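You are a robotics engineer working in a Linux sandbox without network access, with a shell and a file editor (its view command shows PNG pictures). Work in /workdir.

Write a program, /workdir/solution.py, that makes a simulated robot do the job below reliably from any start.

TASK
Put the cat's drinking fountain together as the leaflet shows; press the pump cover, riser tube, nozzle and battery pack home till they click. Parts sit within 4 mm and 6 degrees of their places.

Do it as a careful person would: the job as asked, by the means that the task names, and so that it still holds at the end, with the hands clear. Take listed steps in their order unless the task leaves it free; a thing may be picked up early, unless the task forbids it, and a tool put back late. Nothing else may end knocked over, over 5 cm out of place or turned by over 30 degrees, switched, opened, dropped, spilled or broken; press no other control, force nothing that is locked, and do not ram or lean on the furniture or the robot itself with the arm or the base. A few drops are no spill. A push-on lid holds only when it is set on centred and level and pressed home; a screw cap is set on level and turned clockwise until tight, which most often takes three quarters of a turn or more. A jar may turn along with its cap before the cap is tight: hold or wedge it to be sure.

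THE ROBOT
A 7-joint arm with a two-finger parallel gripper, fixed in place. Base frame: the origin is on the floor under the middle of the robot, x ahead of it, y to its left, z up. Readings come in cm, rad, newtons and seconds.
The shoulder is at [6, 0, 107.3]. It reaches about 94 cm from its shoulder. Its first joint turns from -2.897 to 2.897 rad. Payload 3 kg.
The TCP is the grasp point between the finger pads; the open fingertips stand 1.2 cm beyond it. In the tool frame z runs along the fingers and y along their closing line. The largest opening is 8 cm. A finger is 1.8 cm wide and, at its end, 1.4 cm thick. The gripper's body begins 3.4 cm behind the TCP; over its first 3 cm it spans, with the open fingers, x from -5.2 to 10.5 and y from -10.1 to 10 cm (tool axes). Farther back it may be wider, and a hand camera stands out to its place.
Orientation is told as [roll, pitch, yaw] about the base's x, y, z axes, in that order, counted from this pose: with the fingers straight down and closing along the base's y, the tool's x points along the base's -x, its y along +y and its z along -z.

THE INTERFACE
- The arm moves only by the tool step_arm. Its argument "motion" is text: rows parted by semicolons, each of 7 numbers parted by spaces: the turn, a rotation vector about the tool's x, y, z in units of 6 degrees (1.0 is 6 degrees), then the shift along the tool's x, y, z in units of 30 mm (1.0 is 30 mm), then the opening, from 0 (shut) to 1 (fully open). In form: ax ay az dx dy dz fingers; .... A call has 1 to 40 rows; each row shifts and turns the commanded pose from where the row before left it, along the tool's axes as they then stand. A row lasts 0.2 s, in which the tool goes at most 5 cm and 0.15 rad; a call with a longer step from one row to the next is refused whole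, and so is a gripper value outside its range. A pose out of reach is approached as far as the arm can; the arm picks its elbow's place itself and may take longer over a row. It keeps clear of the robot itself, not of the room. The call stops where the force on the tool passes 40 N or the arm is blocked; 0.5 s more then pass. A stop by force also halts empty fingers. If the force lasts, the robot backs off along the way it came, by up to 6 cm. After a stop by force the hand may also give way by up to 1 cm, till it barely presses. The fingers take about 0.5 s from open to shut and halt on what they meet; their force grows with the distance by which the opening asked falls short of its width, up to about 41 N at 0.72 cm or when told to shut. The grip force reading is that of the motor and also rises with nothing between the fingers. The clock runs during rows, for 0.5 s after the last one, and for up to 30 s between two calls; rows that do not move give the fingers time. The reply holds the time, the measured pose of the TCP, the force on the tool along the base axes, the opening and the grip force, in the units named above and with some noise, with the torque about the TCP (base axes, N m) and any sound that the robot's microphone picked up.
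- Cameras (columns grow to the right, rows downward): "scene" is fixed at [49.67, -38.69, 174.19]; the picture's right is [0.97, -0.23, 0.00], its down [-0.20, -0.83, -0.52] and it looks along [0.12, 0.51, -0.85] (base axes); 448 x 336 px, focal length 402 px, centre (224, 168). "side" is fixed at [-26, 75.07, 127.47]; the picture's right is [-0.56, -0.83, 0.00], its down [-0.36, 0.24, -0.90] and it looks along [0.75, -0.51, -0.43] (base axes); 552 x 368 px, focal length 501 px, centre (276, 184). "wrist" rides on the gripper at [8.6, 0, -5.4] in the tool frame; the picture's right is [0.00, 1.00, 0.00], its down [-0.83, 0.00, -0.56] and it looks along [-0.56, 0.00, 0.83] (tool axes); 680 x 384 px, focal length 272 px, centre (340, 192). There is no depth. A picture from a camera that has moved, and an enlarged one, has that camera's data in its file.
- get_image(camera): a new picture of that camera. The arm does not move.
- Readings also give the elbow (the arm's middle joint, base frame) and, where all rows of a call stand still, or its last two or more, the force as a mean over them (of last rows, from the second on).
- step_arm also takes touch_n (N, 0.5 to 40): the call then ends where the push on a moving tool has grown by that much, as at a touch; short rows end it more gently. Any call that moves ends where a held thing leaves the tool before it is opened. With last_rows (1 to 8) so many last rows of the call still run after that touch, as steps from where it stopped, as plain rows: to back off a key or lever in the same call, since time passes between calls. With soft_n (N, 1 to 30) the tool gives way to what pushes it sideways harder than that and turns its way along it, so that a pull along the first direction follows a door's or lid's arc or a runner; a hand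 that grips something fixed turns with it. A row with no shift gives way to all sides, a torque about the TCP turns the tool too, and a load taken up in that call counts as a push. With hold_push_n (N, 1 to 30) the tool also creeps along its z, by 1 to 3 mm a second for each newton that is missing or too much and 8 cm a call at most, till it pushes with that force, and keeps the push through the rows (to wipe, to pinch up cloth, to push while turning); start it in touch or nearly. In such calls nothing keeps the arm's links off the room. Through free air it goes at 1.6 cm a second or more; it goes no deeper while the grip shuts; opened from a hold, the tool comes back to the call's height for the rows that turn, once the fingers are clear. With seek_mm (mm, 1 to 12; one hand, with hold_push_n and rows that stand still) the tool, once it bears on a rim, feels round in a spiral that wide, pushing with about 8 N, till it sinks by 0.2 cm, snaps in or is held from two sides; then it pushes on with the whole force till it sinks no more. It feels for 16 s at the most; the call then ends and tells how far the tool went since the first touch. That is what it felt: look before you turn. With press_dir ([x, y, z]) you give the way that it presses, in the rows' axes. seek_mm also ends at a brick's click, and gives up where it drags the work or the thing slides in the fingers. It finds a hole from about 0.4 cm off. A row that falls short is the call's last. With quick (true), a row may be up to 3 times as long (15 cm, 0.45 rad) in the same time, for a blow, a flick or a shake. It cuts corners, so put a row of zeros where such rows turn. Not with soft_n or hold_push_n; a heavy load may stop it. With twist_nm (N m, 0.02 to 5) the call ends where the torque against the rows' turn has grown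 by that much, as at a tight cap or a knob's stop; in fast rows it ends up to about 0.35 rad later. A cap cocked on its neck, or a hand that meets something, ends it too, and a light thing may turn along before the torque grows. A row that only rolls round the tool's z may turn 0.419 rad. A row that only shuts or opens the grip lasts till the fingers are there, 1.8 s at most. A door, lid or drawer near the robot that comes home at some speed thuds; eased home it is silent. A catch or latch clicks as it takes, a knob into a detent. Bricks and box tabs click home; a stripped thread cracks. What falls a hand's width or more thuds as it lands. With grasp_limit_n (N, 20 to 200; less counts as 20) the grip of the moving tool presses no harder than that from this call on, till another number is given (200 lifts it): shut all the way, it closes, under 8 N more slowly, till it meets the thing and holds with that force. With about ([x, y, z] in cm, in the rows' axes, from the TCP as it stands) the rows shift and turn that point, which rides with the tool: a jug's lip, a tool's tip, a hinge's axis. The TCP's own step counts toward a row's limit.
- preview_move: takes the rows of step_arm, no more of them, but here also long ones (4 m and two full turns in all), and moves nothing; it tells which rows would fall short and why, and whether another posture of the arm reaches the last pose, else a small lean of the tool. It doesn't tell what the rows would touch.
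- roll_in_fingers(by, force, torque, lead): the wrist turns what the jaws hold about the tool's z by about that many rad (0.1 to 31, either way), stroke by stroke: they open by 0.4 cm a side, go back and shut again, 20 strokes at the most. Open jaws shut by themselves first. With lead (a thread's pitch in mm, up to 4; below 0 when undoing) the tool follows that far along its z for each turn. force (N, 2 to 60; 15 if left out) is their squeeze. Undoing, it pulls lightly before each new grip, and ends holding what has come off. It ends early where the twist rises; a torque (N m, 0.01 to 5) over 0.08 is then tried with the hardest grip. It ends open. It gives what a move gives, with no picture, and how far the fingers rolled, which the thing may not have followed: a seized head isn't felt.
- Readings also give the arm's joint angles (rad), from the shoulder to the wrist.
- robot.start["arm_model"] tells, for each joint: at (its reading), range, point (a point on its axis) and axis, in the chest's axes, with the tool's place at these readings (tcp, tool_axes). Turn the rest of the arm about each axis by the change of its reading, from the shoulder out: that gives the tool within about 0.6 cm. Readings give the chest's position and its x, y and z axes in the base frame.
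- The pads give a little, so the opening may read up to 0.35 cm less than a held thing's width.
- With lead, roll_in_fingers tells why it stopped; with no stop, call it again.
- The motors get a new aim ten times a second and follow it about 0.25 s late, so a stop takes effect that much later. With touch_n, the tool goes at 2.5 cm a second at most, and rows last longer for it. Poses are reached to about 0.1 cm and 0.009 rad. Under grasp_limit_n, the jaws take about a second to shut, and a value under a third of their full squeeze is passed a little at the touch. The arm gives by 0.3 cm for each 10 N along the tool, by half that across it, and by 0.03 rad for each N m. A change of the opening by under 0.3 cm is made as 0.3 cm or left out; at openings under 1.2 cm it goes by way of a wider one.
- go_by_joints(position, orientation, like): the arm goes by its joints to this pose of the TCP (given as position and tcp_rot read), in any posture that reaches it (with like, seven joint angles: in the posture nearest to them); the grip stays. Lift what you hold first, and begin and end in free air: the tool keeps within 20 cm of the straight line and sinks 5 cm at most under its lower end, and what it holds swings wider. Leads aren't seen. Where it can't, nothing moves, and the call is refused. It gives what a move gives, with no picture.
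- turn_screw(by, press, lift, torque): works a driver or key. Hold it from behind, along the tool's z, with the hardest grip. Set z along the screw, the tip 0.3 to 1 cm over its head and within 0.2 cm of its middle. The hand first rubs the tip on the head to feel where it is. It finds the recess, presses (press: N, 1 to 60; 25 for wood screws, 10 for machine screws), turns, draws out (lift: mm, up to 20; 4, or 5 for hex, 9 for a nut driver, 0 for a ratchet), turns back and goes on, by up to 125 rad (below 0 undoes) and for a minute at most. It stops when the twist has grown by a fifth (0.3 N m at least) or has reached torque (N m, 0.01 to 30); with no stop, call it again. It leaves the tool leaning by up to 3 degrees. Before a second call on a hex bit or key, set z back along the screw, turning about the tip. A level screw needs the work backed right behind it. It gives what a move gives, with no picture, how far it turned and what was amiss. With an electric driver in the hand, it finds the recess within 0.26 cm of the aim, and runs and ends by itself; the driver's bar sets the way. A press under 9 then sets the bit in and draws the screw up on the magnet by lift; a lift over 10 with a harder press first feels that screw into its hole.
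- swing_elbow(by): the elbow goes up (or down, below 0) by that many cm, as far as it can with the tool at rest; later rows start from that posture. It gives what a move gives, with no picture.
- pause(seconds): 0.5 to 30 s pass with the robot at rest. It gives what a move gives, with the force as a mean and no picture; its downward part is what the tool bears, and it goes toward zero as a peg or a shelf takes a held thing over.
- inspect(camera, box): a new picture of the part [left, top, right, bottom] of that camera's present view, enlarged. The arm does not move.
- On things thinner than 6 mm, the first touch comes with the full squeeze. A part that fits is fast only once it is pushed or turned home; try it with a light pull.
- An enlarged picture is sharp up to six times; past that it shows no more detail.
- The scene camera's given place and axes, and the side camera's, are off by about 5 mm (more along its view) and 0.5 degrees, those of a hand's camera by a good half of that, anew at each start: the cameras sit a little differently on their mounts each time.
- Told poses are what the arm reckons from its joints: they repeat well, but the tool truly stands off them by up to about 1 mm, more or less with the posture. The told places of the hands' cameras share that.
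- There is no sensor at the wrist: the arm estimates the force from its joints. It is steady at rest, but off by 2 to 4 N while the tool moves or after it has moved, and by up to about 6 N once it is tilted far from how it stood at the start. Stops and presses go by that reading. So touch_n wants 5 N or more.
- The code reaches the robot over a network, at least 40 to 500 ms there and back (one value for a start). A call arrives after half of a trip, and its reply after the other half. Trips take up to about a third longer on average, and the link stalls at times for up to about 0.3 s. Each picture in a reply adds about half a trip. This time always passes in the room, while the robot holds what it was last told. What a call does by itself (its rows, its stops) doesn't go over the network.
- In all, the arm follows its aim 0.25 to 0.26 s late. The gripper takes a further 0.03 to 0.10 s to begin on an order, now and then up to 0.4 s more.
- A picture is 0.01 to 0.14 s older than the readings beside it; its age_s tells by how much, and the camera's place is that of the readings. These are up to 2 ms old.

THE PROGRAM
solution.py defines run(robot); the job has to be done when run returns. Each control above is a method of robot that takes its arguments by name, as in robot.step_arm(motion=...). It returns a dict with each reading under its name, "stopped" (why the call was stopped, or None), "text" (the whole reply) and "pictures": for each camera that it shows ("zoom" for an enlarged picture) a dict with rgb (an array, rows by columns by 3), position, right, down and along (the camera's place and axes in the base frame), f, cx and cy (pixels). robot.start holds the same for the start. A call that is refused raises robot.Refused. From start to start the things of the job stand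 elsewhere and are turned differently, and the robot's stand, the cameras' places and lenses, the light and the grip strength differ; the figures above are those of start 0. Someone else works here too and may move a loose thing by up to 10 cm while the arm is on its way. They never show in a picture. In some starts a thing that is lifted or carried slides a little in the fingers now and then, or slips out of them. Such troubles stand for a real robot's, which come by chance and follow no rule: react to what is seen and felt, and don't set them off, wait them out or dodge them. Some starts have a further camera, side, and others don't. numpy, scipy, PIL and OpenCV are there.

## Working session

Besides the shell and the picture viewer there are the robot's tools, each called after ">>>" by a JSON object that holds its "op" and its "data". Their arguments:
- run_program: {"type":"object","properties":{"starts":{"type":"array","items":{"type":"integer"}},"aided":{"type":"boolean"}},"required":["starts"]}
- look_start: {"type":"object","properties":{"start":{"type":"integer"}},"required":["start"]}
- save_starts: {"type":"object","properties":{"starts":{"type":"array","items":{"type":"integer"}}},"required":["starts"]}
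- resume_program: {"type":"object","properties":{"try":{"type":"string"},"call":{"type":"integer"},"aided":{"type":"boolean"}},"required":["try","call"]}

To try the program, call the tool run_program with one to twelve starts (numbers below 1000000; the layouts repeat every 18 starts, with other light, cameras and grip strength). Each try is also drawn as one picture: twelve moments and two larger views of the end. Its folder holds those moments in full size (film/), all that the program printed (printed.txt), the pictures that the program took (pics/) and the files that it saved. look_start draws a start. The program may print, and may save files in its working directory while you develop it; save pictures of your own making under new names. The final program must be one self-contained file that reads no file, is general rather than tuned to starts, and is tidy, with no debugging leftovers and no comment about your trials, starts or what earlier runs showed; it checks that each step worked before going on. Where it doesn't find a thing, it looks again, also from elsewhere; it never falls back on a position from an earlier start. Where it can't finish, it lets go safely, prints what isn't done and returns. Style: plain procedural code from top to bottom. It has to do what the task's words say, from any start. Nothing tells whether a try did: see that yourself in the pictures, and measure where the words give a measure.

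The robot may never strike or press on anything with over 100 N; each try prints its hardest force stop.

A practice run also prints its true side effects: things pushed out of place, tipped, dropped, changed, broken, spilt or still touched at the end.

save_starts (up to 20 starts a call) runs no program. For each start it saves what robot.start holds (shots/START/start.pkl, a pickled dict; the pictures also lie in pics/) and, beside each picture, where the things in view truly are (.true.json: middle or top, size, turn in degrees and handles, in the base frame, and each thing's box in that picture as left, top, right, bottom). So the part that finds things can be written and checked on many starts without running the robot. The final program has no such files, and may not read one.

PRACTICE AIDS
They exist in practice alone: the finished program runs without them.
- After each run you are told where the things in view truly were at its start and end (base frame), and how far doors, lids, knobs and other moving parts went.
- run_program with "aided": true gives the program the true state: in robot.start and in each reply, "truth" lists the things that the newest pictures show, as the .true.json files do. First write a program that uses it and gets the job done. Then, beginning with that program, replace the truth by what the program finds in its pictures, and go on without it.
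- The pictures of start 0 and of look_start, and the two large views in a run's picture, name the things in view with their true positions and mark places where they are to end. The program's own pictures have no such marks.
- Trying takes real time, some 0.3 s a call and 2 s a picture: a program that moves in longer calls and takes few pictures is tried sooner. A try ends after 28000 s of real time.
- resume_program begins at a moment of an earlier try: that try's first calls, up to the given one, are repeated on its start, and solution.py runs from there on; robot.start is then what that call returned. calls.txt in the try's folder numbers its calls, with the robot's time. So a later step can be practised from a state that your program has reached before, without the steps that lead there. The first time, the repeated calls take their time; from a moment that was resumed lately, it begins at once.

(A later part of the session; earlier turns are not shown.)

>>> {"op": "resume_program", "data": {"try": "046_start9", "call": 161, "aided": true}}

```text
start 9: the program ran to its end; ended at 219 s after 11 calls; force stops 0; side effects: wj foam is still touched; picture: runs/049_start9/film.png
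truly, at the start (base frame, cm): cat fountain bowl middle [58.9, -26.9, 78.2], turned -93.0 degrees; fountain pump middle [32.6, -14.1, 75.3], turned 125.0 degrees; impeller middle [29.2, 0.7, 75.3], turned 50.0 degrees; foam sleeve middle [42.1, 10.2, 75.7], turned 150.0 degrees; filter basket middle [60.1, -2.8, 75.7], turned -159.0 degrees; carbon filter middle [33.2, -38.6, 74.8], turned -101.0 degrees; carbon filter middle [32.0, -28.1, 74.8], turned -143.0 degrees; carbon filter middle [36.4, -58.9, 74.8], turned 70.0 degrees; steel drinking dish middle [61.7, -52.0, 75.1], turned -86.0 degrees; flower spout middle [32.0, -48.9, 74.8], turned -166.0 degrees; pump cover middle [43.9, -14.0, 75.6], turned 93.0 degrees; riser tube middle [40.6, 19.9, 74.9], turned 57.0 degrees; nozzle middle [44.7, -34.8, 74.8], turned -144.0 degrees; battery pack middle [41.5, -45.1, 75.0], turned -9.0 degrees; small drying block middle [37.8, 0.5, 74.8], turned -90.0 degrees; fountain leaflet middle [83.0, -29.0, 87.3], turned -89.0 degrees
truly, at the end (base frame, cm): cat fountain bowl middle [58.9, -26.9, 78.2], turned -93.0 degrees; foam sleeve middle [58.9, -25.0, 78.4], turned 116.0 degrees; filter basket middle [60.1, -2.8, 75.7], turned -159.0 degrees; carbon filter middle [33.2, -38.6, 74.8], turned -101.0 degrees; carbon filter middle [32.0, -28.1, 74.8], turned -143.0 degrees; carbon filter middle [36.4, -58.9, 74.8], turned 70.0 degrees; steel drinking dish middle [61.7, -52.0, 75.1], turned -86.0 degrees; flower spout middle [32.0, -48.9, 74.8], turned -166.0 degrees; pump cover middle [59.0, -25.2, 78.4], turned 72.0 degrees; riser tube middle [40.4, 20.0, 74.9], turned 131.0 degrees; nozzle middle [44.7, -34.8, 74.8], turned -144.0 degrees; battery pack middle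 [41.5, -45.1, 75.0], turned -9.0 degrees; fountain leaflet middle [83.0, -29.0, 87.3], turned -89.0 degrees; small drying block middle [37.8, 0.5, 74.8], turned -90.0 degrees
[ 58.9 -25.   82. ] [ 59.  -25.   78.4]
[array([ 59. , -24.9,  82. ]), array([ 59. , -25. ,  78.4])]
[ 58.96 -25.06  79.32] 5.62 30.2 [-0.5, -1.0, 1.8] [array([ 58.9, -25. ,  78.4]), array([ 59. , -25.2,  78.4])]
[ 58.97 -25.06  79.34] 5.62 29.7 [-0.4, -1.1, 2.0] [array([ 58.9, -25. ,  78.4]), array([ 59. , -25.2,  78.4])]
[ 58.96 -25.06  79.33] 5.62 29.9 [-0.6, -1.0, 1.9] [array([ 58.9, -25. ,  78.4]), array([ 59. , -25.2,  78.4])]
calls 11 pics 0 cpu 0 t 218.4
```

```bash
cd /workdir && wc -l src/*.py && cat src/a_head.py src/b_parts.py src/c_arm.py
```

```text
  103 src/a_head.py
  111 src/b_parts.py
  131 src/c_arm.py
  184 src/d_vision.py
  106 src/e_find.py
  125 src/f_plan.py
  394 src/g_look.py
  451 src/h_job.py
 1605 total
"""Put the cat's drinking fountain together.

Lengths are in cm, angles in rad, and a pose is a 4x4 matrix in the base frame. Each part is found
with the wrist camera, picked up, measured in the fingers, set over its measured seat, lowered or
pressed home, and looked at again before the next one is fetched.
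"""
from itertools import product
from types import SimpleNamespace

import cv2
import numpy as np
from numpy.linalg import inv, norm
from scipy.ndimage import map_coordinates
from scipy.spatial import cKDTree
from scipy.spatial.transform import Rotation

job = SimpleNamespace()     # what is known about the robot and the table in this run
UP = np.array([0.0, 0.0, 1.0])


# ---------------------------------------------------------------- geometry

def pose(at=(0, 0, 0), turn=(0, 0, 0)):
    """The pose (or stack of poses) with this place and rotation vector."""
    at = np.asarray(at, float)
    T = np.tile(np.eye(4), at.shape[:-1] + (1, 1))
    T[..., :3, :3] = Rotation.from_rotvec(np.array(turn, float)).as_matrix()
    T[..., :3, 3] = at
    return T


def apply(T, points):
    return points @ np.swapaxes(T[..., :3, :3], -1, -2) + T[..., None, :3, 3]


def shifted(T, by):
    return pose(by, 0 * np.asarray(by)) @ T


def turn_of(T):
    return Rotation.from_matrix(T[:3, :3]).as_rotvec()


def heading(v):
    return np.arctan2(v[1], v[0])


def level(angle):
    return np.stack([np.cos(angle), np.sin(angle), 0 * np.asarray(angle)], -1)


def tilt_of(T):
    return np.arccos(np.clip(T[2, 2], -1, 1))


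def lathe(*outline, at=(0, 0, 0)):
    """A round solid from its (radius, height) outline, which runs outward, up and back in."""
    outline = np.array(outline, float)
    sides = np.roll(outline, -1, 0) - outline
    lengths = norm(sides, axis=1)
    sides /= lengths[:, None]
    gap = 0.06 + 0.03 * outline[:, 0].max()
    points, tangents, walls = [], [], []
    for corner, before, side, length in zip(outline, np.roll(sides, 1, 0), sides, lengths):
        if corner[0] > 0 and before[0] * side[1] - before[1] * side[0] > 0.6:
            angles = np.linspace(0, 2 * np.pi, int(2 * np.pi * corner[0] / gap), endpoint=False)
            points.append(corner[0] * level(angles) + corner[1] * UP + at)
            tangents.append(level(angles + np.pi / 2))
        if side[1] > 0.3:
            walls += [[*(corner + s * side), *side] for s in np.arange(gap / 2, length, gap)]
    section = np.zeros(np.int32(outline.max(0)[::-1] * 50) + 6, np.uint8)
    cv2.fillPoly(section, [np.int32(np.round(outline * 50)) + [0, 2]], 1)
    radius = outline[:, 0].max()
    return SimpleNamespace(points=np.vstack(points), tangents=np.vstack(tangents), at=np.array(at), outline=outline,
                           walls=np.array(walls), rounding=0, section=cv2.erode(section, np.ones((5, 5))),
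                           low=np.add(at, [-radius, -radius, outline[:, 1].min()]),
                           high=np.add(at, [radius, radius, outline[:, 1].max()]))


def wires(*ends):
    """Straight edges, each given by its two ends."""
    points, tangents = [], []
    for a, b in np.array(ends, float):
        count = int(np.clip(norm(b - a) / 0.15, 6, 40))
        points.append(np.linspace(a, b, count + 2)[1:-1])
        tangents.append(np.tile((b - a) / norm(b - a), (count, 1)))
    return SimpleNamespace(points=np.vstack(points), tangents=np.vstack(tangents), walls=(), rounding=0, low=None, outline=None)


def rectangle(x, y, z, gap=0.0):
    """The ends of a level rectangle's sides, drawn back from its corners by gap."""
    return [side for s in (-1, 1) for side in (((s * x, gap - y, z), (s * x, y - gap, z)),
                                               ((gap - x, s * y, z), (x - gap, s * y, z)))]


def block(x, y, z, rounding):
    """A box with rounded edges that stands on its origin, with these half widths and this height."""
    posts = [((i * x, j * y, rounding), (i * x, j * y, z - rounding)) for i in (-1, 1) for j in (-1, 1)]
    piece = wires(*rectangle(x, y, 0, rounding), *rectangle(x, y, z, rounding), *posts)
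    piece.outward = np.sign(piece.points - z / 2 * UP) * (abs(piece.tangents) < 0.5)
    piece.low, piece.high = np.array([-x, -y, 0]) + 0.7 * rounding, np.array([x, y, z]) - 0.7 * rounding
    piece.rounding, piece.section = rounding, None
    return piece


# ---------------------------------------------------------------- the parts, each standing on its origin

POCKETS = 4.5 * level(np.pi / 2 + np.arange(3) * 2 * np.pi / 3)
SHAPES = {
    'bowl': [lathe((0, 0), (8.5, 0), (8.5, 8.4), (8.15, 8.4), (8.0, 8.25), (8.0, 5.4), (7.2, 5.4), (7.2, 1), (0, 1)),
             lathe((1.8, 1), (2.1, 1), (2.1, 1.55), (1.95, 1.55), (1.8, 1.4))],
    'holder': [block(1.7, 2.8, 3.6, 0.4), wires(*rectangle(1.17, 2.17, 3.6), *rectangle(1.05, 2.05, 3.48))],
    'pump': [lathe((0, 0), (1.7, 0), (1.7, 2.6), (0.68, 2.6), (0.56, 2.45), (0.56, 0.8), (0, 0.8))],
    'impeller': [lathe((0, 0), (0.48, 0), (0.48, 1.7), (0.9, 1.7), (0.9, 1.8), (0.22, 1.8), (0.22, 2.6), (0, 2.6)),
                 wires(*[apply(pose(turn=k * np.pi / 3 * UP), np.array([(0.22, y, 2.6), (0.9, y, 2.6)]))
                         for k in range(6) for y in (-0.055, 0.055)])],
    'cover': [lathe((0, 0), (2.0, 0), (2.0, 2.1), (0.48, 2.1), (0.48, 3.0), (0.36, 3.3), (0, 3.3))],
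    'sleeve': [lathe((2.13, 0), (2.8, 0), (2.8, 3.4), (2.13, 3.4))],
    'riser': [lathe((0.5, 0), (1.2, 0), (1.2, 0.3), (0.71, 0.3), (0.71, 7.2), (0.62, 7.5), (0.5, 7.5))],
    'basket': [lathe((0.85, 0), (7.87, 0), (7.87, 1.5), (7.6, 1.5), (7.6, 0.3), (1.12, 0.3), (1.12, 3.4), (0.85, 3.4))]
    + [lathe((2.29, 0.3), (2.58, 0.3), (2.58, 0.9), (2.44, 0.9), (2.29, 0.77), at=pocket) for pocket in POCKETS],
    'filter': [lathe((0, 0), (2.08, 0), (2.2, 0.13), (2.2, 1.45), (2.06, 1.6), (0, 1.6))],
    'dish': [lathe((1.17, 0), (7.8, 0), (7.8, 0.7), (8.7, 0.7), (8.7, 0.9), (7.63, 0.9), (7.45, 0.2), (1.5, 0.2), (1.5, 2.2), (1.17, 2.2))],
    'flower': [lathe((0.76, 0), (1.3, 0), (1.3, 1.0), (2.75, 1.0), (2.75, 1.5), (0.76, 1.5))],
    'nozzle': [lathe((0.18, 0), (1.1, 0), (1.1, 1.2), (0.95, 1.48), (0.6, 1.7), (0.18, 1.72))],
    'battery': [block(1, 2, 6.18, 0.3), wires(*rectangle(0.6, 1.4, 6.2))],
    'block': [block(2.2, 2.2, 1.6, 0.1)],
}
FINGER_EDGES = [wires(*[((x0, side * y0, z0), (x1, side * y1, z1)) for side in (-1, 1) for x0, y0, z0, x1, y1, z1 in (
    (0.88, 4.2, 0.955, 0.88, 4.9, 0.955), (0.88, 4.96, 0.85, 0.88, 4.96, -0.45),
    (0.7, 4.87, -0.55, -0.8, 4.87, -0.55), (-0.895, 4.2, -0.55, -0.895, 4.8, -0.55))])]

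# How far a part that is not round may stand turned from how it is thought to.
TURNING = {'impeller': 0.55, 'basket': 0.1, 'battery': 0.15, 'holder': 0.05}

FALLEN = 0.75       # a part that tilts by more than this has to be stood up first

# How the two long parts lie on the table, with their tops toward +x.
LYING = {'riser': pose((-3.75, 0, 1.2), (0, 1.64, 0)), 'battery': pose((-3.1, 0, 1.0), (0, np.pi / 2, 0))}

# Colours against the table's, as ranges of log red/green, log blue/green, log brightness and contrast.
COLOURS = {
    'grey': ((-0.05, 0.05), (-0.05, 0.05), (-0.7, 0.15), (0, 0.05)),
    'table': ((-0.055, 0.055), (-0.055, 0.055), (-0.5, 0.3), (0, 0.035)),
    'steel': ((-0.07, 0.09), (-0.08, 0.07), (-0.35, 0.13), (0, 9)),
    'pale': ((-0.06, 0.07), (-0.07, 0.06), (-0.12, 2), (0, 9)),
    'white': ((-0.06, 0.07), (-0.07, 0.06), (0.1, 2), (0, 9)),
    'spoked': ((-0.07, 0.08), (-0.08, 0.07), (-0.3, 2), (0.035, 9)),
    'black': ((-0.06, 0.06), (-0.03, 0.1), (-3, -0.3), (0, 9)),
    'speckled': ((0, 0.3), (-0.45, -0.02), (-3, -0.25), (0, 9)),
    'pale blue': ((-0.28, -0.08), (0.03, 0.2), (-0.8, 0.5), (0, 9)),
    'blue': ((-0.6, -0.2), (0.3, 0.8), (-1.5, 0.3), (0, 9)),
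    'orange': ((0.38, 0.9), (-1.1, -0.3), (-1, 0.3), (0, 9)),
    'pink': ((0.22, 0.55), (0.03, 0.25), (-0.5, 0.6), (0, 9)),
    'yellow': ((0.06, 0.3), (-1.5, -0.5), (-0.8, 0.4), (0, 9)),
    'green': ((-1, -0.35), (-0.3, 0), (-1.5, 0.2), (0, 9)),
    'wood': ((0.12, 0.33), (-0.55, -0.2), (-0.5, 0.4), (0, 9)),
}


def ring(radius, z, count=10):
    return radius * level(np.arange(count) * 2 * np.pi / count) + z * UP


def patch(x, y, z):
    return np.array([(i * x, j * y, z) for i in (0, -1, -0.5, 0.5, 1) for j in (-1, 1)])


# Each thing on the table: its colour, points of its top that show it, and the radius that it covers.
LOOKS = {
    'bowl': ('pale blue', ring(8.25, 8.4), 8.5),
    'dish': ('steel', ring(4.5, 0.2), 8.7),
    'basket': ('pale', ring(6.2, 0.4), 7.85),
    'sleeve': ('blue', ring(2.46, 3.4), 2.8),
    'flower': ('pink', ring(1.8, 1.5), 2.75),
    'battery': ('green', patch(2.5, 1.4, 2.0), 3.7),
    'cover': ('orange', ring(1.3, 2.1), 2.0),
    'nozzle': ('yellow', ring(0.6, 1.6), 1.1),
    'filter': ('speckled', ring(1.3, 1.6), 2.2),
    'pump': ('black', ring(1.2, 2.6), 1.7),
    'block': ('wood', ring(1.5, 1.6), 3.1),
    'riser': ('white', patch(3.0, 0.25, 1.2), 3.9),
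    'impeller': ('spoked', ring(0.55, 2.3), 0.9),
}

# The leaflet leans back from the middle of its lower edge: half its width, its run, height and depth.
LEAFLET = SimpleNamespace(half=21.0, run=13.5, height=26.5, depth=19.3)

# How a standing part is held: the height of the fingertips above its foot, and its width there.
# The second grip, lower down, serves to move a part that is hard to get at.
GRIPS = {
    'pump': ((2.12, 3.4), (0.9, 3.4)), 'impeller': ((2.05, 1.8), (1.3, 1.8)), 'cover': ((2.2, 0.96), (0.7, 4.0)),
    'sleeve': ((2.4, 5.6), (1.5, 5.6)), 'riser': ((5.3, 1.4),) * 2, 'basket': ((1.6, 2.2),) * 2,
    'filter': ((0.85, 4.4), (0.5, 4.4)), 'dish': ((0.8, 3.0),) * 2, 'flower': ((0.6, 5.5),) * 2,
    'nozzle': ((0.3, 2.2),) * 2, 'battery': ((4.6, 4.0),) * 2,
}

# How a part that has fallen over is held: how far from its foot, and its width there.
WAISTS = {'pump': (1.7, 3.4), 'impeller': (2.05, 1.8), 'cover': (1.3, 4.0), 'sleeve': (2.3, 5.6), 'riser': (5.95, 1.4),
          'filter': (0.9, 4.4), 'flower': (1.25, 5.5), 'nozzle': (0.8, 2.2), 'battery': (5.3, 4.0)}
SLEEVE_FIRM, SLEEVE_LOOSE = 4.7, 5.4      # openings that carry the foam sleeve, and that leave it round

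# The leaflet's steps in their order: what a part goes onto, its seat's height above the table,
# and how far above the seat the two first meet.
STEPS = {
    'pump': ('bowl', 1.0, 0.55), 'impeller': ('pump', 1.8, 1.8), 'cover': ('pump', 2.8, 1.6),
    'sleeve': ('cover', 1.0, 3.9), 'riser': ('cover', 4.93, 1.2), 'basket': ('riser', 5.4, 7.0),
    'filter': ('basket', 5.7, 0.6), 'dish': ('basket', 7.72, 4.7), 'flower': ('riser', 9.93, 2.5),
    'nozzle': ('riser', 11.6, 0.85), 'battery': ('holder', 1.0, 2.6),
}
# The parts that click home, and from how far above their seats they have to be pressed.
CLICKS = {'cover': 0.6, 'riser': 0.6, 'nozzle': 0.9, 'battery': 1.4}
END_FOR_END = pose((0, 0, 6.2), (np.pi, 0, 0))      # the battery the other way round
HOLDER = pose((10.4, 0, 0))


# ---------------------------------------------------------------- moving the arm

DOWN = pose(turn=(0, np.pi, 0))


def hand_at(at, yaw, lean=0.0):
    """The hand with its camera behind it as seen along yaw, and its fingers leaning forward by lean."""
    return pose(at, yaw * UP) @ pose(turn=(0, -lean, 0)) @ DOWN


def bearing(point):
    return heading(point - job.shoulder)


def on_table(radius, angle):
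    return job.shoulder * (1, 1, 0) + radius * level(angle) + job.table * UP


def hand_values(T):
    """A hand pose as place, lean and roll of the wrist, with the roll counted within the last joint's range."""
    local = pose(turn=-bearing(T[:3, 3]) * UP) @ T @ DOWN
    axis = np.cross(UP, local[:3, 2])
    lean = axis * tilt_of(local) / max(norm(axis), 1e-9)
    roll = heading((pose(turn=-lean) @ local)[:3, 0])
    return np.r_[T[:3, 3], lean, (roll + 2.36) % (2 * np.pi) - 2.36]


def between(start, end, pace=4.0, turn=0.13):
    """Hand poses, one for each row, on the way from start to end: straight, but for a bend round the robot."""
    first, last = hand_values(start), hand_values(end)
    nearest = min(36, *(norm(v[:2] - job.shoulder[:2]) for v in (first, last)))

    def poses(shares):
        v = first + shares[:, None] * (last - first)
        out = v[:, :2] - job.shoulder[:2]
        v[:, :2] += out * np.maximum(nearest / norm(out, axis=1, keepdims=True) - 1, 0)
        facing = pose(v[:, :3], heading(out.T)[:, None] * UP)
        return facing @ pose(0 * v[:, :3], v[:, 3:6]) @ pose(0 * v[:, :3], v[:, 6:] * UP) @ DOWN

    shares = np.linspace(0, 1, 61)
    steps = inv(poses(shares[:-1])) @ poses(shares[1:])
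    turns = Rotation.from_matrix(steps[:, :3, :3]).magnitude()
    rows = np.r_[0, np.cumsum(np.maximum(norm(steps[:, :3, 3], axis=1) / pace, turns / turn) + 1e-6)]
    return list(poses(np.interp(np.linspace(0, rows[-1], int(rows[-1]) + 2)[1:], rows, shares)))


def motion(start, poses):
    rows = []
    for T in poses:
        step = job.offset @ inv(start) @ T @ inv(job.offset)
        rows.append(' '.join('%.4f' % v for v in (*turn_of(step) / np.radians(6), *step[:3, 3] / 3, job.opening / 8)))
        start = T
    return ';'.join(rows)


def note(reply):
    told = pose(reply['position'], Rotation.from_euler('xyz', reply['tcp_rot']).as_rotvec()) @ DOWN
    job.tool, job.force = told @ job.offset, reply['force']
    job.width, job.squeeze = reply['width'], reply['finger_force']
    job.clicked |= any(word in str(reply.get('heard')) for word in ('snap', 'click'))
    return reply


def send(poses, **options):
    """Run the rows that lead through these poses. Returns why they were stopped, or None."""
    for first in range(0, len(poses), 40):
        stopped = note(job.robot.step_arm(motion=motion(job.aim, poses[first:first + 40]), **options))['stopped']
        job.aim = job.tool if stopped else poses[first:first + 40][-1]
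        if stopped:
            return stopped
    return None


def check_hold():
    if job.held:
        job.held.last_seen = job.tool[:3, 3]
        if job.width < 0.5 * job.held.width or (job.opening < SLEEVE_LOOSE and job.squeeze < 0.5):
            job.held.pose, job.held = None, None
            raise RuntimeError('it slipped out of the fingers')


def move(goal, pace=4.0):
    """Take the hand straight to a pose through free air."""
    for _ in range(4):
        stopped = send(between(job.aim, goal, pace))
        check_hold()
        if stopped and 'left the tool' not in stopped:
            raise RuntimeError('the arm was stopped: ' + stopped)
        miss = inv(job.aim) @ job.tool
        close = norm(miss[:3, 3]) < 0.16 and norm(turn_of(miss)) < 0.02
        job.aim = job.aim @ pose(0.25 * miss[:3, 3], 0.25 * turn_of(miss)) if close else job.tool
        if close and not stopped:
            return
    if norm(job.tool[:3, 3] - goal[:3, 3]) > 0.4:
        raise RuntimeError('the hand did not get there')


def rise(by, pace=4.0):
    move(shifted(job.aim, by * UP), pace)


def lower(goal, pace=0.3, touch=6):
    """Go toward a pose till something holds the hand up. Returns how far short of it the hand ended."""
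    short = np.inf
    for _ in range(6):
        stopped = send(between(job.aim, goal, pace), touch_n=touch)
        check_hold()
        before, short = short, norm(job.tool[:3, 3] - goal[:3, 3])
        if not stopped or short < 0.15 or (before - short < 0.12 and 'left the tool' not in stopped):
            break
    return short


def set_fingers(opening):
    job.opening = float(np.clip(opening, 0, 8))
    send([job.aim])


def push(force, rows=10, **options):
    """Push straight down with a force."""
    send([job.aim] * rows, hold_push_n=force, press_dir=[float(v) for v in -job.tool[2, :3]], **options)


def ease_off():
    """Take the push off the hand again."""
    for _ in range(5):
        if job.force[2] > 4:
            send([shifted(job.aim, 0.03 * (job.force[2] - 1) * UP)])
    job.aim = job.tool
```

```bash
cd /workdir && cat src/f_plan.py src/g_look.py
```

```text
# ---------------------------------------------------------------- keeping clear of things

CELL, SPAN = 0.25, 120.0
# Boxes round the gripper's body, the box behind it, the camera, its bracket and the wrist.
HAND_BOXES = (((-2, -10.2, -10), (2, 10.2, -3.4)), ((-5.2, -1.4, -8.4), (-2, 1.4, -4.45)),
              ((7.9, -1.4, -8.5), (10.9, 1.4, -6.4)), ((8.5, -1.4, -6.4), (9.9, 1.4, -5.3)),
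              ((2, -0.5, -10), (8, 0.5, -7.5)), ((-4.5, -4.5, -16), (4.5, 4.5, -11)), ((-6, -6, -27), (6, 6, -17)))


def box_points(boxes, gap):
    points = []
    for low, high in boxes:
        grid = np.stack(np.meshgrid(*[np.linspace(a, b, int((b - a) / gap) + 2) for a, b in zip(low, high)]), -1)
        points.append(grid[((grid == low) | (grid == high)).any(-1)])
    return np.vstack(points)


HAND = np.vstack([box_points(HAND_BOXES[:-2], 1.1), box_points(HAND_BOXES[-2:], 2.5)])


def cells(points):
    return (points[..., :2] - job.shoulder[:2] + SPAN) / CELL


def relief(*without):
    """Maps of the height of all that stands on the table, widened by a tight and by an ample margin."""
    top = np.zeros((int(2 * SPAN / CELL),) * 2, np.float32)

    def fill(points, height, hole=None):
        area = cv2.fillConvexPoly(np.zeros(top.shape, np.uint8), cv2.convexHull(np.int32(cells(points) + 0.5)), 1)
        if hole is not None:
            cv2.fillConvexPoly(area, np.int32(cells(hole) + 0.5), 0)
        np.maximum(top, height, out=top, where=area > 0)

    for thing in job.things:
        if thing.pose is None or any(thing is other for other in without):
            continue
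        for piece in SHAPES[thing.kind]:
            if piece.outline is None or tilt_of(thing.pose) > 0.3:
                points = apply(thing.pose, piece.points)
                fill(points, points[:, 2].max())
                continue
            for (outer, z0), (inner, z1) in zip(piece.outline, np.roll(piece.outline, -1, 0)):
                if inner < outer:
                    rims = [apply(thing.pose, ring(r, max(z0, z1), 48) + piece.at) for r in (outer, inner - 0.1)]
                    fill(rims[0], rims[0][:, 2].max(), rims[1] if inner > 2 else None)
    if job.leaflet is not None:
        for share_up in np.linspace(0, 1, 25)[:-1]:
            low, high = (-LEAFLET.half, share_up * LEAFLET.run, 0), (LEAFLET.half, LEAFLET.depth, 0)
            fill(apply(job.leaflet, corners(low, high)), job.table + (share_up + 0.04) * LEAFLET.height)
    return [cv2.dilate(top, cv2.getStructuringElement(cv2.MORPH_ELLIPSE, (size, size))) for size in (5, 13)]


def headroom(heights, poses, points):
    """How far each point, carried to each pose, stands above the height map."""
    placed = apply(poses, points)
    return placed[..., 2] - heights[lookup(heights, cells(placed))]


def strain(poses):
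    """A cost for hand poses near the end of the arm's reach or the wrist's roll; infinite beyond them."""
    along = poses[:, :3, 2]
    out = poses[:, :3, 3] - 21.0 * along - job.shoulder
    across = out - (out * along).sum(1, keepdims=True) * along
    wrist = out - 8.8 * across / norm(across, axis=1, keepdims=True)
    stretch, folded = norm(wrist, axis=1), norm(np.maximum(wrist, (-np.inf, -np.inf, 0)), axis=1)
    roll = np.array([hand_values(T)[6] for T in poses])
    cost = 0.3 * np.maximum(stretch - 67, 0) + 0.15 * np.maximum(28 - folded, 0) + 0.1 * abs(roll)
    cost += 3 * np.maximum(abs(roll - 0.785) - 2.6, 0)
    return np.where((stretch < 71.3) & (folded > 17.8) & (abs(roll - 0.785) < 2.95), cost, np.inf)


def risk(maps, poses, opening=None):
    """A cost for hand poses that come near something; infinite where they would touch it."""
    points = HAND if opening is None else np.vstack([HAND, box_points(fingers(opening), 0.6)])
    cost = strain(poses)
    live = np.flatnonzero(np.isfinite(cost))
    heights = apply(poses[live], HAND)[..., 2].min(1) - job.table
    touching = (headroom(maps[0], poses[live], points).min(1) < 0.1) | (heights < 0.5)
    touching |= apply(poses[live], points)[..., 2].min(1) < job.table - 0.1
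    near = (headroom(maps[1], poses[live], points) < 0.8).sum(1)
    cost[live] += np.where(touching, np.inf, 0.25 * np.sqrt(near) + np.maximum(1.5 - heights, 0))
    return cost


def way_to(goal):
    """The corners of a way to a pose: up, across above everything, and down."""
    load = apply(job.hold, SHAPES[job.held.kind][0].points[::4]) if job.held else np.zeros((0, 3))
    points = np.vstack([HAND, box_points(fingers(job.opening), 1.0), load])
    heights = np.maximum(relief(job.held)[1], job.table)
    across = np.array([job.aim, *between(job.aim, goal, 1.5, 0.1)])
    z = (across[:, 2, 3] - headroom(heights, across, points).min(1)).max() + 2.0
    z = max(z, min(job.aim[2, 3], goal[2, 3]))
    return [shifted(T, max(z - T[2, 3], 0) * UP) for T in (job.aim, goal)] + [goal]


def reachable(*poses):
    """Whether the arm can follow the way to the first of these poses, and on through the others."""
    way = [job.aim, *way_to(poses[0]), *poses[1:]]
    rows = [T for a, b in zip(way, way[1:]) for T in between(a, b, 15, 0.3)]
    return 'fall short' not in job.robot.preview_move(motion=motion(job.aim, rows))['text']


def travel(goal, feeling=False):
    """Take the hand to a pose, clear of everything. With feeling it comes down slowly, ready to stop at a touch."""
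    foam = job.held and job.held.kind == 'sleeve'
    if foam:
        set_fingers(SLEEVE_FIRM)
    for corner in way_to(goal)[:2 if feeling else 3]:
        if abs(corner - job.aim).max() > 0.05:
            move(corner)
    if feeling and lower(goal, 0.5, 8) > 0.6:
        raise RuntimeError('something is in the way')
    if foam:
        set_fingers(SLEEVE_LOOSE)


def cheapest(poses, costs, lift=0.0):
    """The index of the cheapest hand pose that the arm reaches from above, or None."""
    for index in np.argsort(costs, kind='stable')[:12]:
        if np.isfinite(costs[index]) and reachable(shifted(poses[index], lift * UP), poses[index]):
            return index
    return None


# ---------------------------------------------------------------- looking

def camera_of(raw):
    axes = Rotation.from_matrix(np.array([raw['right'], raw['down'], raw['along']]).T)
    return pose(raw['position'], axes.as_rotvec())


def picture(points=None):
    """A wrist picture, enlarged round these points if any are given."""
    if points is None:
        raw = job.robot.get_image(camera='wrist')['pictures']['wrist']
    else:
        lens = job.robot.start['pictures']['wrist']
        size = np.array(lens['rgb'].shape[1::-1])
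        whole = SimpleNamespace(pose=job.tool @ inv(job.offset) @ job.mount @ job.mount_error,
                                f=lens['f'], centre=np.array([lens['cx'], lens['cy']]))
        pixels = np.clip(project(whole, points), 0, size)
        half = size * np.clip((np.ptp(pixels, axis=0) / size).max() * 0.5, 0.1, 0.5)
        middle = np.clip((pixels.min(0) + pixels.max(0)) / 2, half, size - half)
        box = [int(v) for v in np.r_[middle - half, middle + half]]
        raw = job.robot.inspect(camera='wrist', box=box)['pictures']['zoom']
    tool = camera_of(raw) @ inv(job.mount) @ job.offset
    boxes = [SimpleNamespace(low=low, high=high, section=None) for low, high in fingers(job.width)]
    pic = SimpleNamespace(rgb=raw['rgb'], pose=camera_of(raw) @ job.mount_error, f=raw['f'], tool=tool, width=job.width,
                          centre=np.array([raw['cx'], raw['cy']]) - 0.5, size=np.array(raw['rgb'].shape[1::-1]),
                          fingers=(boxes, tool))
    find_edges(pic)
    return pic


def around(kind, T, margin):
    """Points that enclose a thing with a margin, to frame a picture of it."""
    points = apply(T, SHAPES[kind][0].points[::3])
    return np.vstack([points + margin * side for side in ring(1, 0, 4)])


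def look_at(point, distance, lean=-0.45, rolls=(0.0, 0.8, -0.8)):
    """Aim the wrist camera at a point from as near as can be to the given lean and roll of the hand."""
    poses, costs = [], []
    for roll in rolls:
        for other in lean + np.arange(-3, 7) * 0.14:
            T = hand_at((0, 0, 0), bearing(point) + roll, other)
            poses.append(shifted(T, point - apply(T @ job.mount, distance * UP[None])[0]))
            costs.append(3 * abs(other - lean) + 0.5 * abs(roll - rolls[0]))
    poses = np.array(poses)
    costs += risk(relief(), shifted(poses, -2 * UP), 8) + 0.2 * np.maximum(32 - norm(poses[:, :2, 3] - job.shoulder[:2], axis=1), 0)
    best = cheapest(poses, costs)
    if best is None:
        raise RuntimeError('there is no way to look there')
    travel(poses[best])


def named(kind):
    return next(thing for thing in job.things if thing.kind == kind)


def centre_of(kind):
    return (SHAPES[kind][0].low + SHAPES[kind][0].high) / 2


def middle_of(thing):
    return apply(thing.pose, centre_of(thing.kind)[None])[0]


def lowest(kind, poses):
    return apply(poses, SHAPES[kind][0].points[::2])[..., 2].min(-1)


def others_than(*things):
    return [(SHAPES[other.kind], other.pose) for other in job.things
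            if other.pose is not None and not any(other is thing for thing in (*things, job.held))]


def overview(point, distance=42):
    look_at(point, distance)
    pic = picture()
    find_colours(pic)
    return pic


def views_of(point, distance, radius=None):
    """Pictures of a place from up to three sides, enlarged round it if a radius is given."""
    pics = []
    for rolls in ((-1.5, -1.0, -0.5), (0.0, 0.3, -0.3), (1.7, 1.1, 0.55)):
        try:
            look_at(point, distance, 0.0, rolls)
        except RuntimeError as trouble:
            print('A view was left out: %s.' % trouble)
            continue
        pics.append(picture(None if radius is None else point + np.vstack([np.eye(3), -np.eye(3)]) * radius))
    if len(pics) < 2:
        raise RuntimeError('the place cannot be seen from two sides')
    return pics


def sightings(pics, kind):
    """Where the pictures show a thing of this kind, the surest place first."""
    rest = inv(LYING.get(kind, np.eye(4)))
    seen = sorted((found for pic in pics for found in spot(pic, kind)), key=lambda found: -found[0])
    places = []
    while seen:
        same = [norm((T @ rest - seen[0][1] @ rest)[:3, 3]) < 1.5 for _, T in seen]
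        scores = [score for (score, _), alike in zip(seen, same) if alike] + [0]
        if scores[0] > 0.42:
            places.append((scores[0] + 0.25 * scores[1], seen[0][1]))
        seen = [found for found, alike in zip(seen, same) if not alike]
    return [T for _, T in sorted(places, key=lambda place: -place[0])]


def blank_leaflet(pic):
    if job.leaflet is not None:
        blank(pic, apply(job.leaflet, leaflet_points((-1.03, 1.03), (-0.01, 1))))


def blank_fountain(pic):
    blank(pic, apply(named('bowl').pose, np.vstack([ring(8.7, 0, 24), ring(8.8, 8.4, 24)])))
    if named('holder').pose is not None:
        blank(pic, apply(named('holder').pose, corners((-2, -3, 0), (2, 3, 3.9))))
    blank_leaflet(pic)


def take_stock(pics):
    """Note where the pictures show the loose things, and mark those that they show as seen."""
    for pic in pics:
        blank_fountain(pic)
    for thing in job.things:
        thing.seen = False
    for kind in list(LOOKS)[1:]:
        loose = [thing for thing in job.things if thing.kind == kind and not thing.fitted]
        places = [SimpleNamespace(kind=kind, pose=T) for T in sightings(pics, kind)] if loose else []
        for other in (thing for thing in job.things if thing.seen):
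            reach = LOOKS[other.kind][2] + 0.5 * min(LOOKS[kind][2], 2)
            places = [place for place in places if norm((middle_of(place) - middle_of(other))[:2]) > reach]
        for limit in (2.5, 14, np.inf):
            for thing in (thing for thing in loose if not thing.seen):
                old = None if thing.pose is None else middle_of(thing)
                in_view = old is not None and any(share(pic, pic.clear, old + ring(2, 0)) > 0.9 for pic in pics)
                if (limit == 14 and not in_view) or (limit == np.inf) != (old is None):
                    continue
                near = [place for place in places if old is None or norm(middle_of(place) - old) < limit]
                if near:
                    reverse = kind == 'battery' and old is not None and near[0].pose[:3, 2] @ thing.pose[:3, 2] < 0
                    thing.pose, thing.seen = near[0].pose @ END_FOR_END if reverse else near[0].pose, True
                    places = [place for place in places if place is not near[0]]


def find_bowl():
    """Find the bowl, beginning in the direction in which the scene camera sees the table."""
    for radius, turn in ((55, 0), (66, -0.25), (66, 0.25), (44, 0.3), (44, -0.3), (55, 0.6), (55, -0.6)):
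        places = sightings([overview(on_table(radius, job.toward + turn))], 'bowl')
        if places:
            named('bowl').pose, job.middle = places[0], places[0][:3, 3]
            return
    raise RuntimeError('the bowl is not to be seen')


def find_leaflet():
    """Find the leaflet, which stands at the back of the table, behind the parts."""
    toward = (job.toward + bearing(job.middle)) / 2
    for radius, turn, apart in ((69, 0, 0.19), (76, 0, 0.25), (69, 0.25, 0.15), (69, -0.25, 0.15)):
        pics = [overview(on_table(radius, toward + turn + side)) for side in (-apart, apart)]
        for pic in pics:
            blank_fountain(pic)
        T, score = leaflet_in(pics, on_table(77, toward + turn))
        if score > 0.8:
            job.leaflet = T
            return
    raise RuntimeError('the leaflet is not to be seen')


def calibrate():
    """Look at the bowl from four sides to learn how the camera truly sits, then at the open fingers."""
    bowl = named('bowl')
    pics, terms, sums = [], [np.diag(1 / np.array([9, 9, 0.1, 0.4, 0.4, 0.4, 0.005, 0.005, 0.005]))], [np.zeros(9)]
    for roll, lean, distance in ((-1.5, -0.1, 23), (0, -0.5, 28), (0, -0.05, 20), (1.55, -0.1, 23), (3.1, -0.15, 22)):
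        look_at(bowl.pose[:3, 3] + 5 * UP, distance, lean, (roll,))
        pics.append(picture(around('bowl', bowl.pose, 3)))
        T, quality = fit(pics[-1:], SHAPES['bowl'], bowl.pose, (1.5, 1.5, 1.5, 0.02, 0.02, 0), frame=shifted(bowl.pose, 7 * UP))
        for height in (1, 8.4) if quality > 0.45 else ():
            seen, axes = apply(T, height * UP[None])[0], pics[-1].pose[:3, :3]
            terms.append(np.c_[np.eye(3), -axes, np.cross(np.eye(3), seen - pics[-1].pose[:3, 3]) @ axes] / 0.05)
            sums.append((seen - height * UP - bowl.pose[:3, 3]) / 0.05)
    answer = np.linalg.lstsq(np.vstack(terms), np.concatenate(sums), rcond=None)[0]
    if len(terms) < 7 or (np.vstack(terms) @ answer - np.concatenate(sums)).std() > 3:
        raise RuntimeError('the bowl could not be measured')
    job.table += answer[2]
    bowl.pose = shifted(bowl.pose, answer[:3])
    job.mount_error = pose(answer[3:6], answer[6:])
    for pic in pics:
        pic.pose = pic.pose @ job.mount_error
    find_holder(pics)
    pic = picture(apply(job.tool, corners((-1.3, -6, -1), (1.3, 6, 1.5))))
    pic.fingers = ((), pic.tool)
    T, quality = fit([pic], FINGER_EDGES, pic.tool, (0.25, 0.25, 0.25, 0, 0, 0), frame=pic.tool)
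    if quality > 0.5:
        job.offset = inv(pic.tool) @ T
        job.aim, job.tool = job.aim @ job.offset, job.tool @ job.offset


def find_holder(pics):
    """Turn the bowl's pose till the battery holder on its side is where the pictures show it."""
    bowl, turns = named('bowl'), np.arange(0, 2 * np.pi, 0.015)
    scores = np.zeros(len(turns))
    for part in np.array_split(np.arange(len(turns)), 30):
        poses = pose(np.tile(bowl.pose[:3, 3], (len(part), 1)), turns[part, None] * UP) @ HOLDER
        for pic in pics:
            points, tangents = shown(pic, SHAPES['holder'], poses[len(part) // 2], [(SHAPES['bowl'], bowl.pose)])
            if len(points):
                scores[part] += len(points) * (match(pic, points, tangents, poses, 2.0) - 0.2)
    bowl.pose = pose(bowl.pose[:3, 3], turns[scores.argmax()] * UP)
    named('holder').pose = bowl.pose @ HOLDER


def check_bowl():
    """Look whether the bowl still stands where it did; if not, find it again, with all that is in it."""
    bowl = named('bowl')
    before = bowl.pose
    pic = overview(middle_of(bowl), 34)
    T, quality = fit([pic], SHAPES['bowl'], before, (0.8, 0.8, 0, 0, 0, 0), others_than(bowl))
    if quality > 0.35 and norm((T - before)[:3, 3]) < 0.25:
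        return
    T = (sightings([pic], 'bowl') + [before])[0]
    pics = views_of(T[:3, 3] + 4 * UP, 24, 13)
    T, quality = fit(pics, SHAPES['bowl'][:1], T, (1.5, 1.5, 0, 0, 0, 0))
    if quality > 0.3 and norm((T - before)[:3, 3]) > 0.15:
        bowl.pose = T
        find_holder(pics)
        for thing in job.things:
            if thing.fitted and thing.kind in STEPS:
                thing.pose = bowl.pose @ inv(before) @ thing.pose


def survey():
    """Look the table over in front of the leaflet; for what is still missing, look again from nearer by."""
    wide = [(x, -24, 42) for x in (-36, -12, 12, 36)]
    close = [(x, y, 30) for x, y in ((38, -36), (13, -36), (-13, -36), (-38, -36), (-38, -10), (-13, -10), (13, -10), (38, -10))]
    pics = []
    for views in (wide, close):
        for x, y, distance in views:
            try:
                pics.append(overview(apply(job.leaflet, np.array([[x, y, 0]]))[0], distance))
            except RuntimeError as trouble:
                print('A view was left out: %s.' % trouble)
        take_stock(pics)
        if all(thing.pose is not None for thing in job.things if thing.kind in STEPS):
            break
    job.views += [SimpleNamespace(pose=pic.pose, f=pic.f, centre=pic.centre, size=pic.size, table=pic.masks['table'])
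                  for pic in pics]


def turn_basket(pic, T, others):
    """The basket's pose, turned so that its pockets lie where the picture shows them."""
    points, tangents = outline(pic.pose[:3, 3], SHAPES['basket'][1:], T, others)
    poses = T @ pose(np.zeros((140, 3)), np.arange(-70, 70)[:, None] * 0.015 * UP)
    return poses[match(pic, points, tangents, poses, 3.0).argmax()]


def patch_end(pic, T):
    """+1 if the battery's black patch shows at its top, -1 if at its foot, 0 if neither end shows well."""
    for sign, z in ((1, 6.2), (-1, 0)):
        face = apply(T, patch(0.35, 0.9, z))
        toward = pic.pose[:3, 3] - face[0]
        if sign * toward @ T[:3, 2] > 0.25 * norm(toward) and visible(pic, face, others_than(named('battery'))).mean() > 0.7:
            red, green, _ = np.median(pic.rgb[lookup(pic.rgb, project(pic, face))], 0) + 3.0
            return sign if green < 1.35 * red else -sign
    return 0


def measure(thing, reach, enough=0.3):
    """Measure a thing that rests as it is thought to, within reach cm. Returns whether it is there."""
    kind, others = thing.kind, others_than(thing)
    pic = picture(around(kind, thing.pose, reach))
    turning = TURNING.get(kind, 0.0 if tilt_of(thing.pose) < 0.15 else 0.2) if tilt_of(thing.pose) < FALLEN else 0.2
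    guesses, pivot = [thing.pose], pose(middle_of(thing))
    if kind == 'riser' and tilt_of(thing.pose) > FALLEN:
        guesses.append(pivot @ pose(turn=np.pi * UP) @ inv(pivot) @ thing.pose)
    if kind == 'basket':
        rim = fit([pic], SHAPES[kind][:1], thing.pose, (reach, reach, 0, 0, 0, 0), others)[0]
        guesses = [turn_basket(pic, rim, ())]
    T, quality = max((fit([pic], SHAPES[kind], T, (reach, reach, 0, 0, 0, turning), others, pivot) for T in guesses),
                     key=lambda result: result[1])
    if quality > enough:
        thing.pose = T @ END_FOR_END if kind == 'battery' and patch_end(pic, T) < 0 else T
    return quality > enough


def confirm(thing):
    """Look for a part that rests in the usual way at or near its last place. Returns whether it is there."""
    for _ in range(2):
        before = middle_of(thing)
        pic = overview(before, 32 if LOOKS[thing.kind][2] > 7 else 28)
        if tilt_of(thing.pose) > FALLEN or thing.kind not in LYING:
            take_stock([pic])
        if norm(middle_of(thing) - before) < 4:
            break
    return measure(thing, 1.2, 0.38)


def colour_peaks(pics, thing, near):
    """Up to three points round a place where the pictures agree that there is something of a part's colour."""
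    colour, _, radius = LOOKS[thing.kind]
    grid = np.mgrid[-14:14:0.5, -14:14:0.5, 0.7:13:0.5].reshape(3, -1).T + (*near[:2], job.table)
    shares = []
    for pic in pics:
        pic.clear[:] = True
        blank_leaflet(pic)
        for other in job.things:
            confusing = not other.fitted and (LOOKS[other.kind][2] < 7 or thing.kind in ('impeller', 'riser'))
            if other is not thing and other.pose is not None and (confusing or other.kind in ('holder', 'filter')):
                blank(pic, around(other.kind, other.pose, 0.5))
        mask = pic.masks[colour] | pic.masks['black' if thing.kind == 'impeller' else colour]
        blurred = cv2.GaussianBlur(np.float32(mask & pic.clear), (0, 0), 0.5 * radius * pic.f / norm(pic.pose[:3, 3] - near))
        pixels = project(pic, grid)
        shares.append(blurred[lookup(blurred, pixels)] * in_frame(pic, pixels))
    shares = np.sort(shares, axis=0)
    scores, peaks = shares[-1] * shares[-2] * (0.3 + shares[0]), []
    while len(peaks) < 3 and scores.max() > 0.012:
        peaks.append(grid[scores.argmax()])
        scores[norm(grid - peaks[-1], axis=1) < 2 + 1.5 * radius] = 0
    return peaks


def pose_in(pics, thing, point, reach):
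    """The pose, however tilted, that best explains these pictures of a part with its middle near a point."""
    kind, others, centre = thing.kind, others_than(thing), centre_of(thing.kind)
    shape = SHAPES[kind][:1] if kind == 'basket' else SHAPES[kind]
    steepest = {'basket': 1.0, 'dish': 1.0, 'filter': 1.6, 'sleeve': 1.6, 'battery': 1.6}.get(kind, 3.2)
    shifts = np.random.default_rng(0).uniform(-reach, reach, (700, 3))
    blur = 0.17 * reach * pics[0].f / norm(pics[0].pose[:3, 3] - point)
    trials = []
    for tilt in np.arange(0, steepest, np.pi / 10):
        for yaw in np.linspace(0, 2 * np.pi, 20 if kind == 'battery' else int(1.5 + 19 * np.sin(tilt)), endpoint=False):
            for spin in {'impeller': (0, np.pi / 6), 'battery': (0, np.pi / 2)}.get(kind, (0,)):
                T = pose(point, yaw * UP) @ pose(turn=(0, tilt, 0)) @ pose(-centre, spin * UP)
                poses = shifted(T, np.maximum(shifts, (-reach, -reach, job.table - lowest(kind, T))))
                scores = sum((match(*view, poses, blur) for view in outlines(pics, shape, T, others, 50)), np.zeros(len(poses)))
                trials.append((scores.max(), poses[scores.argmax()]))
    results, spin = [], 0.3 if kind in ('impeller', 'battery') else 0
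    for _, T in trials[:1] + sorted(trials[1:], key=lambda trial: -trial[0])[:9]:
        for size in (0.4 * reach, 0.15):
            T, quality = fit(pics, shape, T, (size, size, size, 0.2, 0.2, spin), others, T @ pose(centre))
        count = sum(len(points) for _, points, _ in outlines(pics, shape, T, others))
        results.append((np.sqrt(count) * (quality - 0.2), T, quality))
    return max(results, key=lambda result: result[0])[1:]


def examine(thing, point, reach):
    """Look closely from three sides at what may be a part, and note how it lies. Returns whether it is that part."""
    kind, radius = thing.kind, LOOKS[thing.kind][2]
    pics = views_of(point, 19 + 1.2 * radius, 1.3 * radius + reach + 1)
    T, quality = pose_in(pics, thing, point, reach)
    if quality < 0.36:
        return False
    if abs(lowest(kind, T) - job.table) < 0.35:
        T = pose(T[:3, 3], heading(T[:3, 0]) * UP) if tilt_of(T) < 0.12 else T
        T = shifted(T, (job.table - lowest(kind, T)) * UP)
    if kind == 'basket':
        T = turn_basket(pics[1], T, others_than(thing))
    thing.pose = T @ END_FOR_END if kind == 'battery' and sum(patch_end(pic, T) for pic in pics) < 0 else T
    return True


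def hunt(thing, near):
    """Look for a part round a place, whether it stands, has fallen over or lies on something. Returns whether it is found."""
    pics = views_of(np.r_[near[:2], job.table + 2], 32)
    for pic in pics:
        find_colours(pic)
    thing.pose = None
    take_stock(pics)
    leads = [(middle_of(thing), 1.0)] if thing.seen else []
    if LOOKS[thing.kind][2] > 7:
        leads.append((np.r_[near[:2], job.table + 6], 6.0))
    else:
        leads += [(peak, 0.7 + 0.25 * LOOKS[thing.kind][2]) for peak in colour_peaks(pics, thing, near)]
    if any(examine(thing, point, reach) for point, reach in leads):
        return True
    thing.pose = None
    return False


def locate(thing):
    """Find a loose part: where it was last seen, near there, by the bowl, or else anywhere on the table."""
    if thing.pose is not None:
        thing.last_seen = middle_of(thing)
        if not thing.astray and confirm(thing):
            return True
    if thing.last_seen is not None and (hunt(thing, thing.last_seen) or hunt(thing, middle_of(named('bowl')))):
        return True
    survey()
    places = [] if thing.pose is None else [middle_of(thing)]
    places += list(apply(job.leaflet, np.array([(x, y, 0) for x in (-12, 12, -36, 36) for y in (-34, -12)])))
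    return any(hunt(thing, place) for place in places if norm((place - job.shoulder)[:2]) < 90)
```

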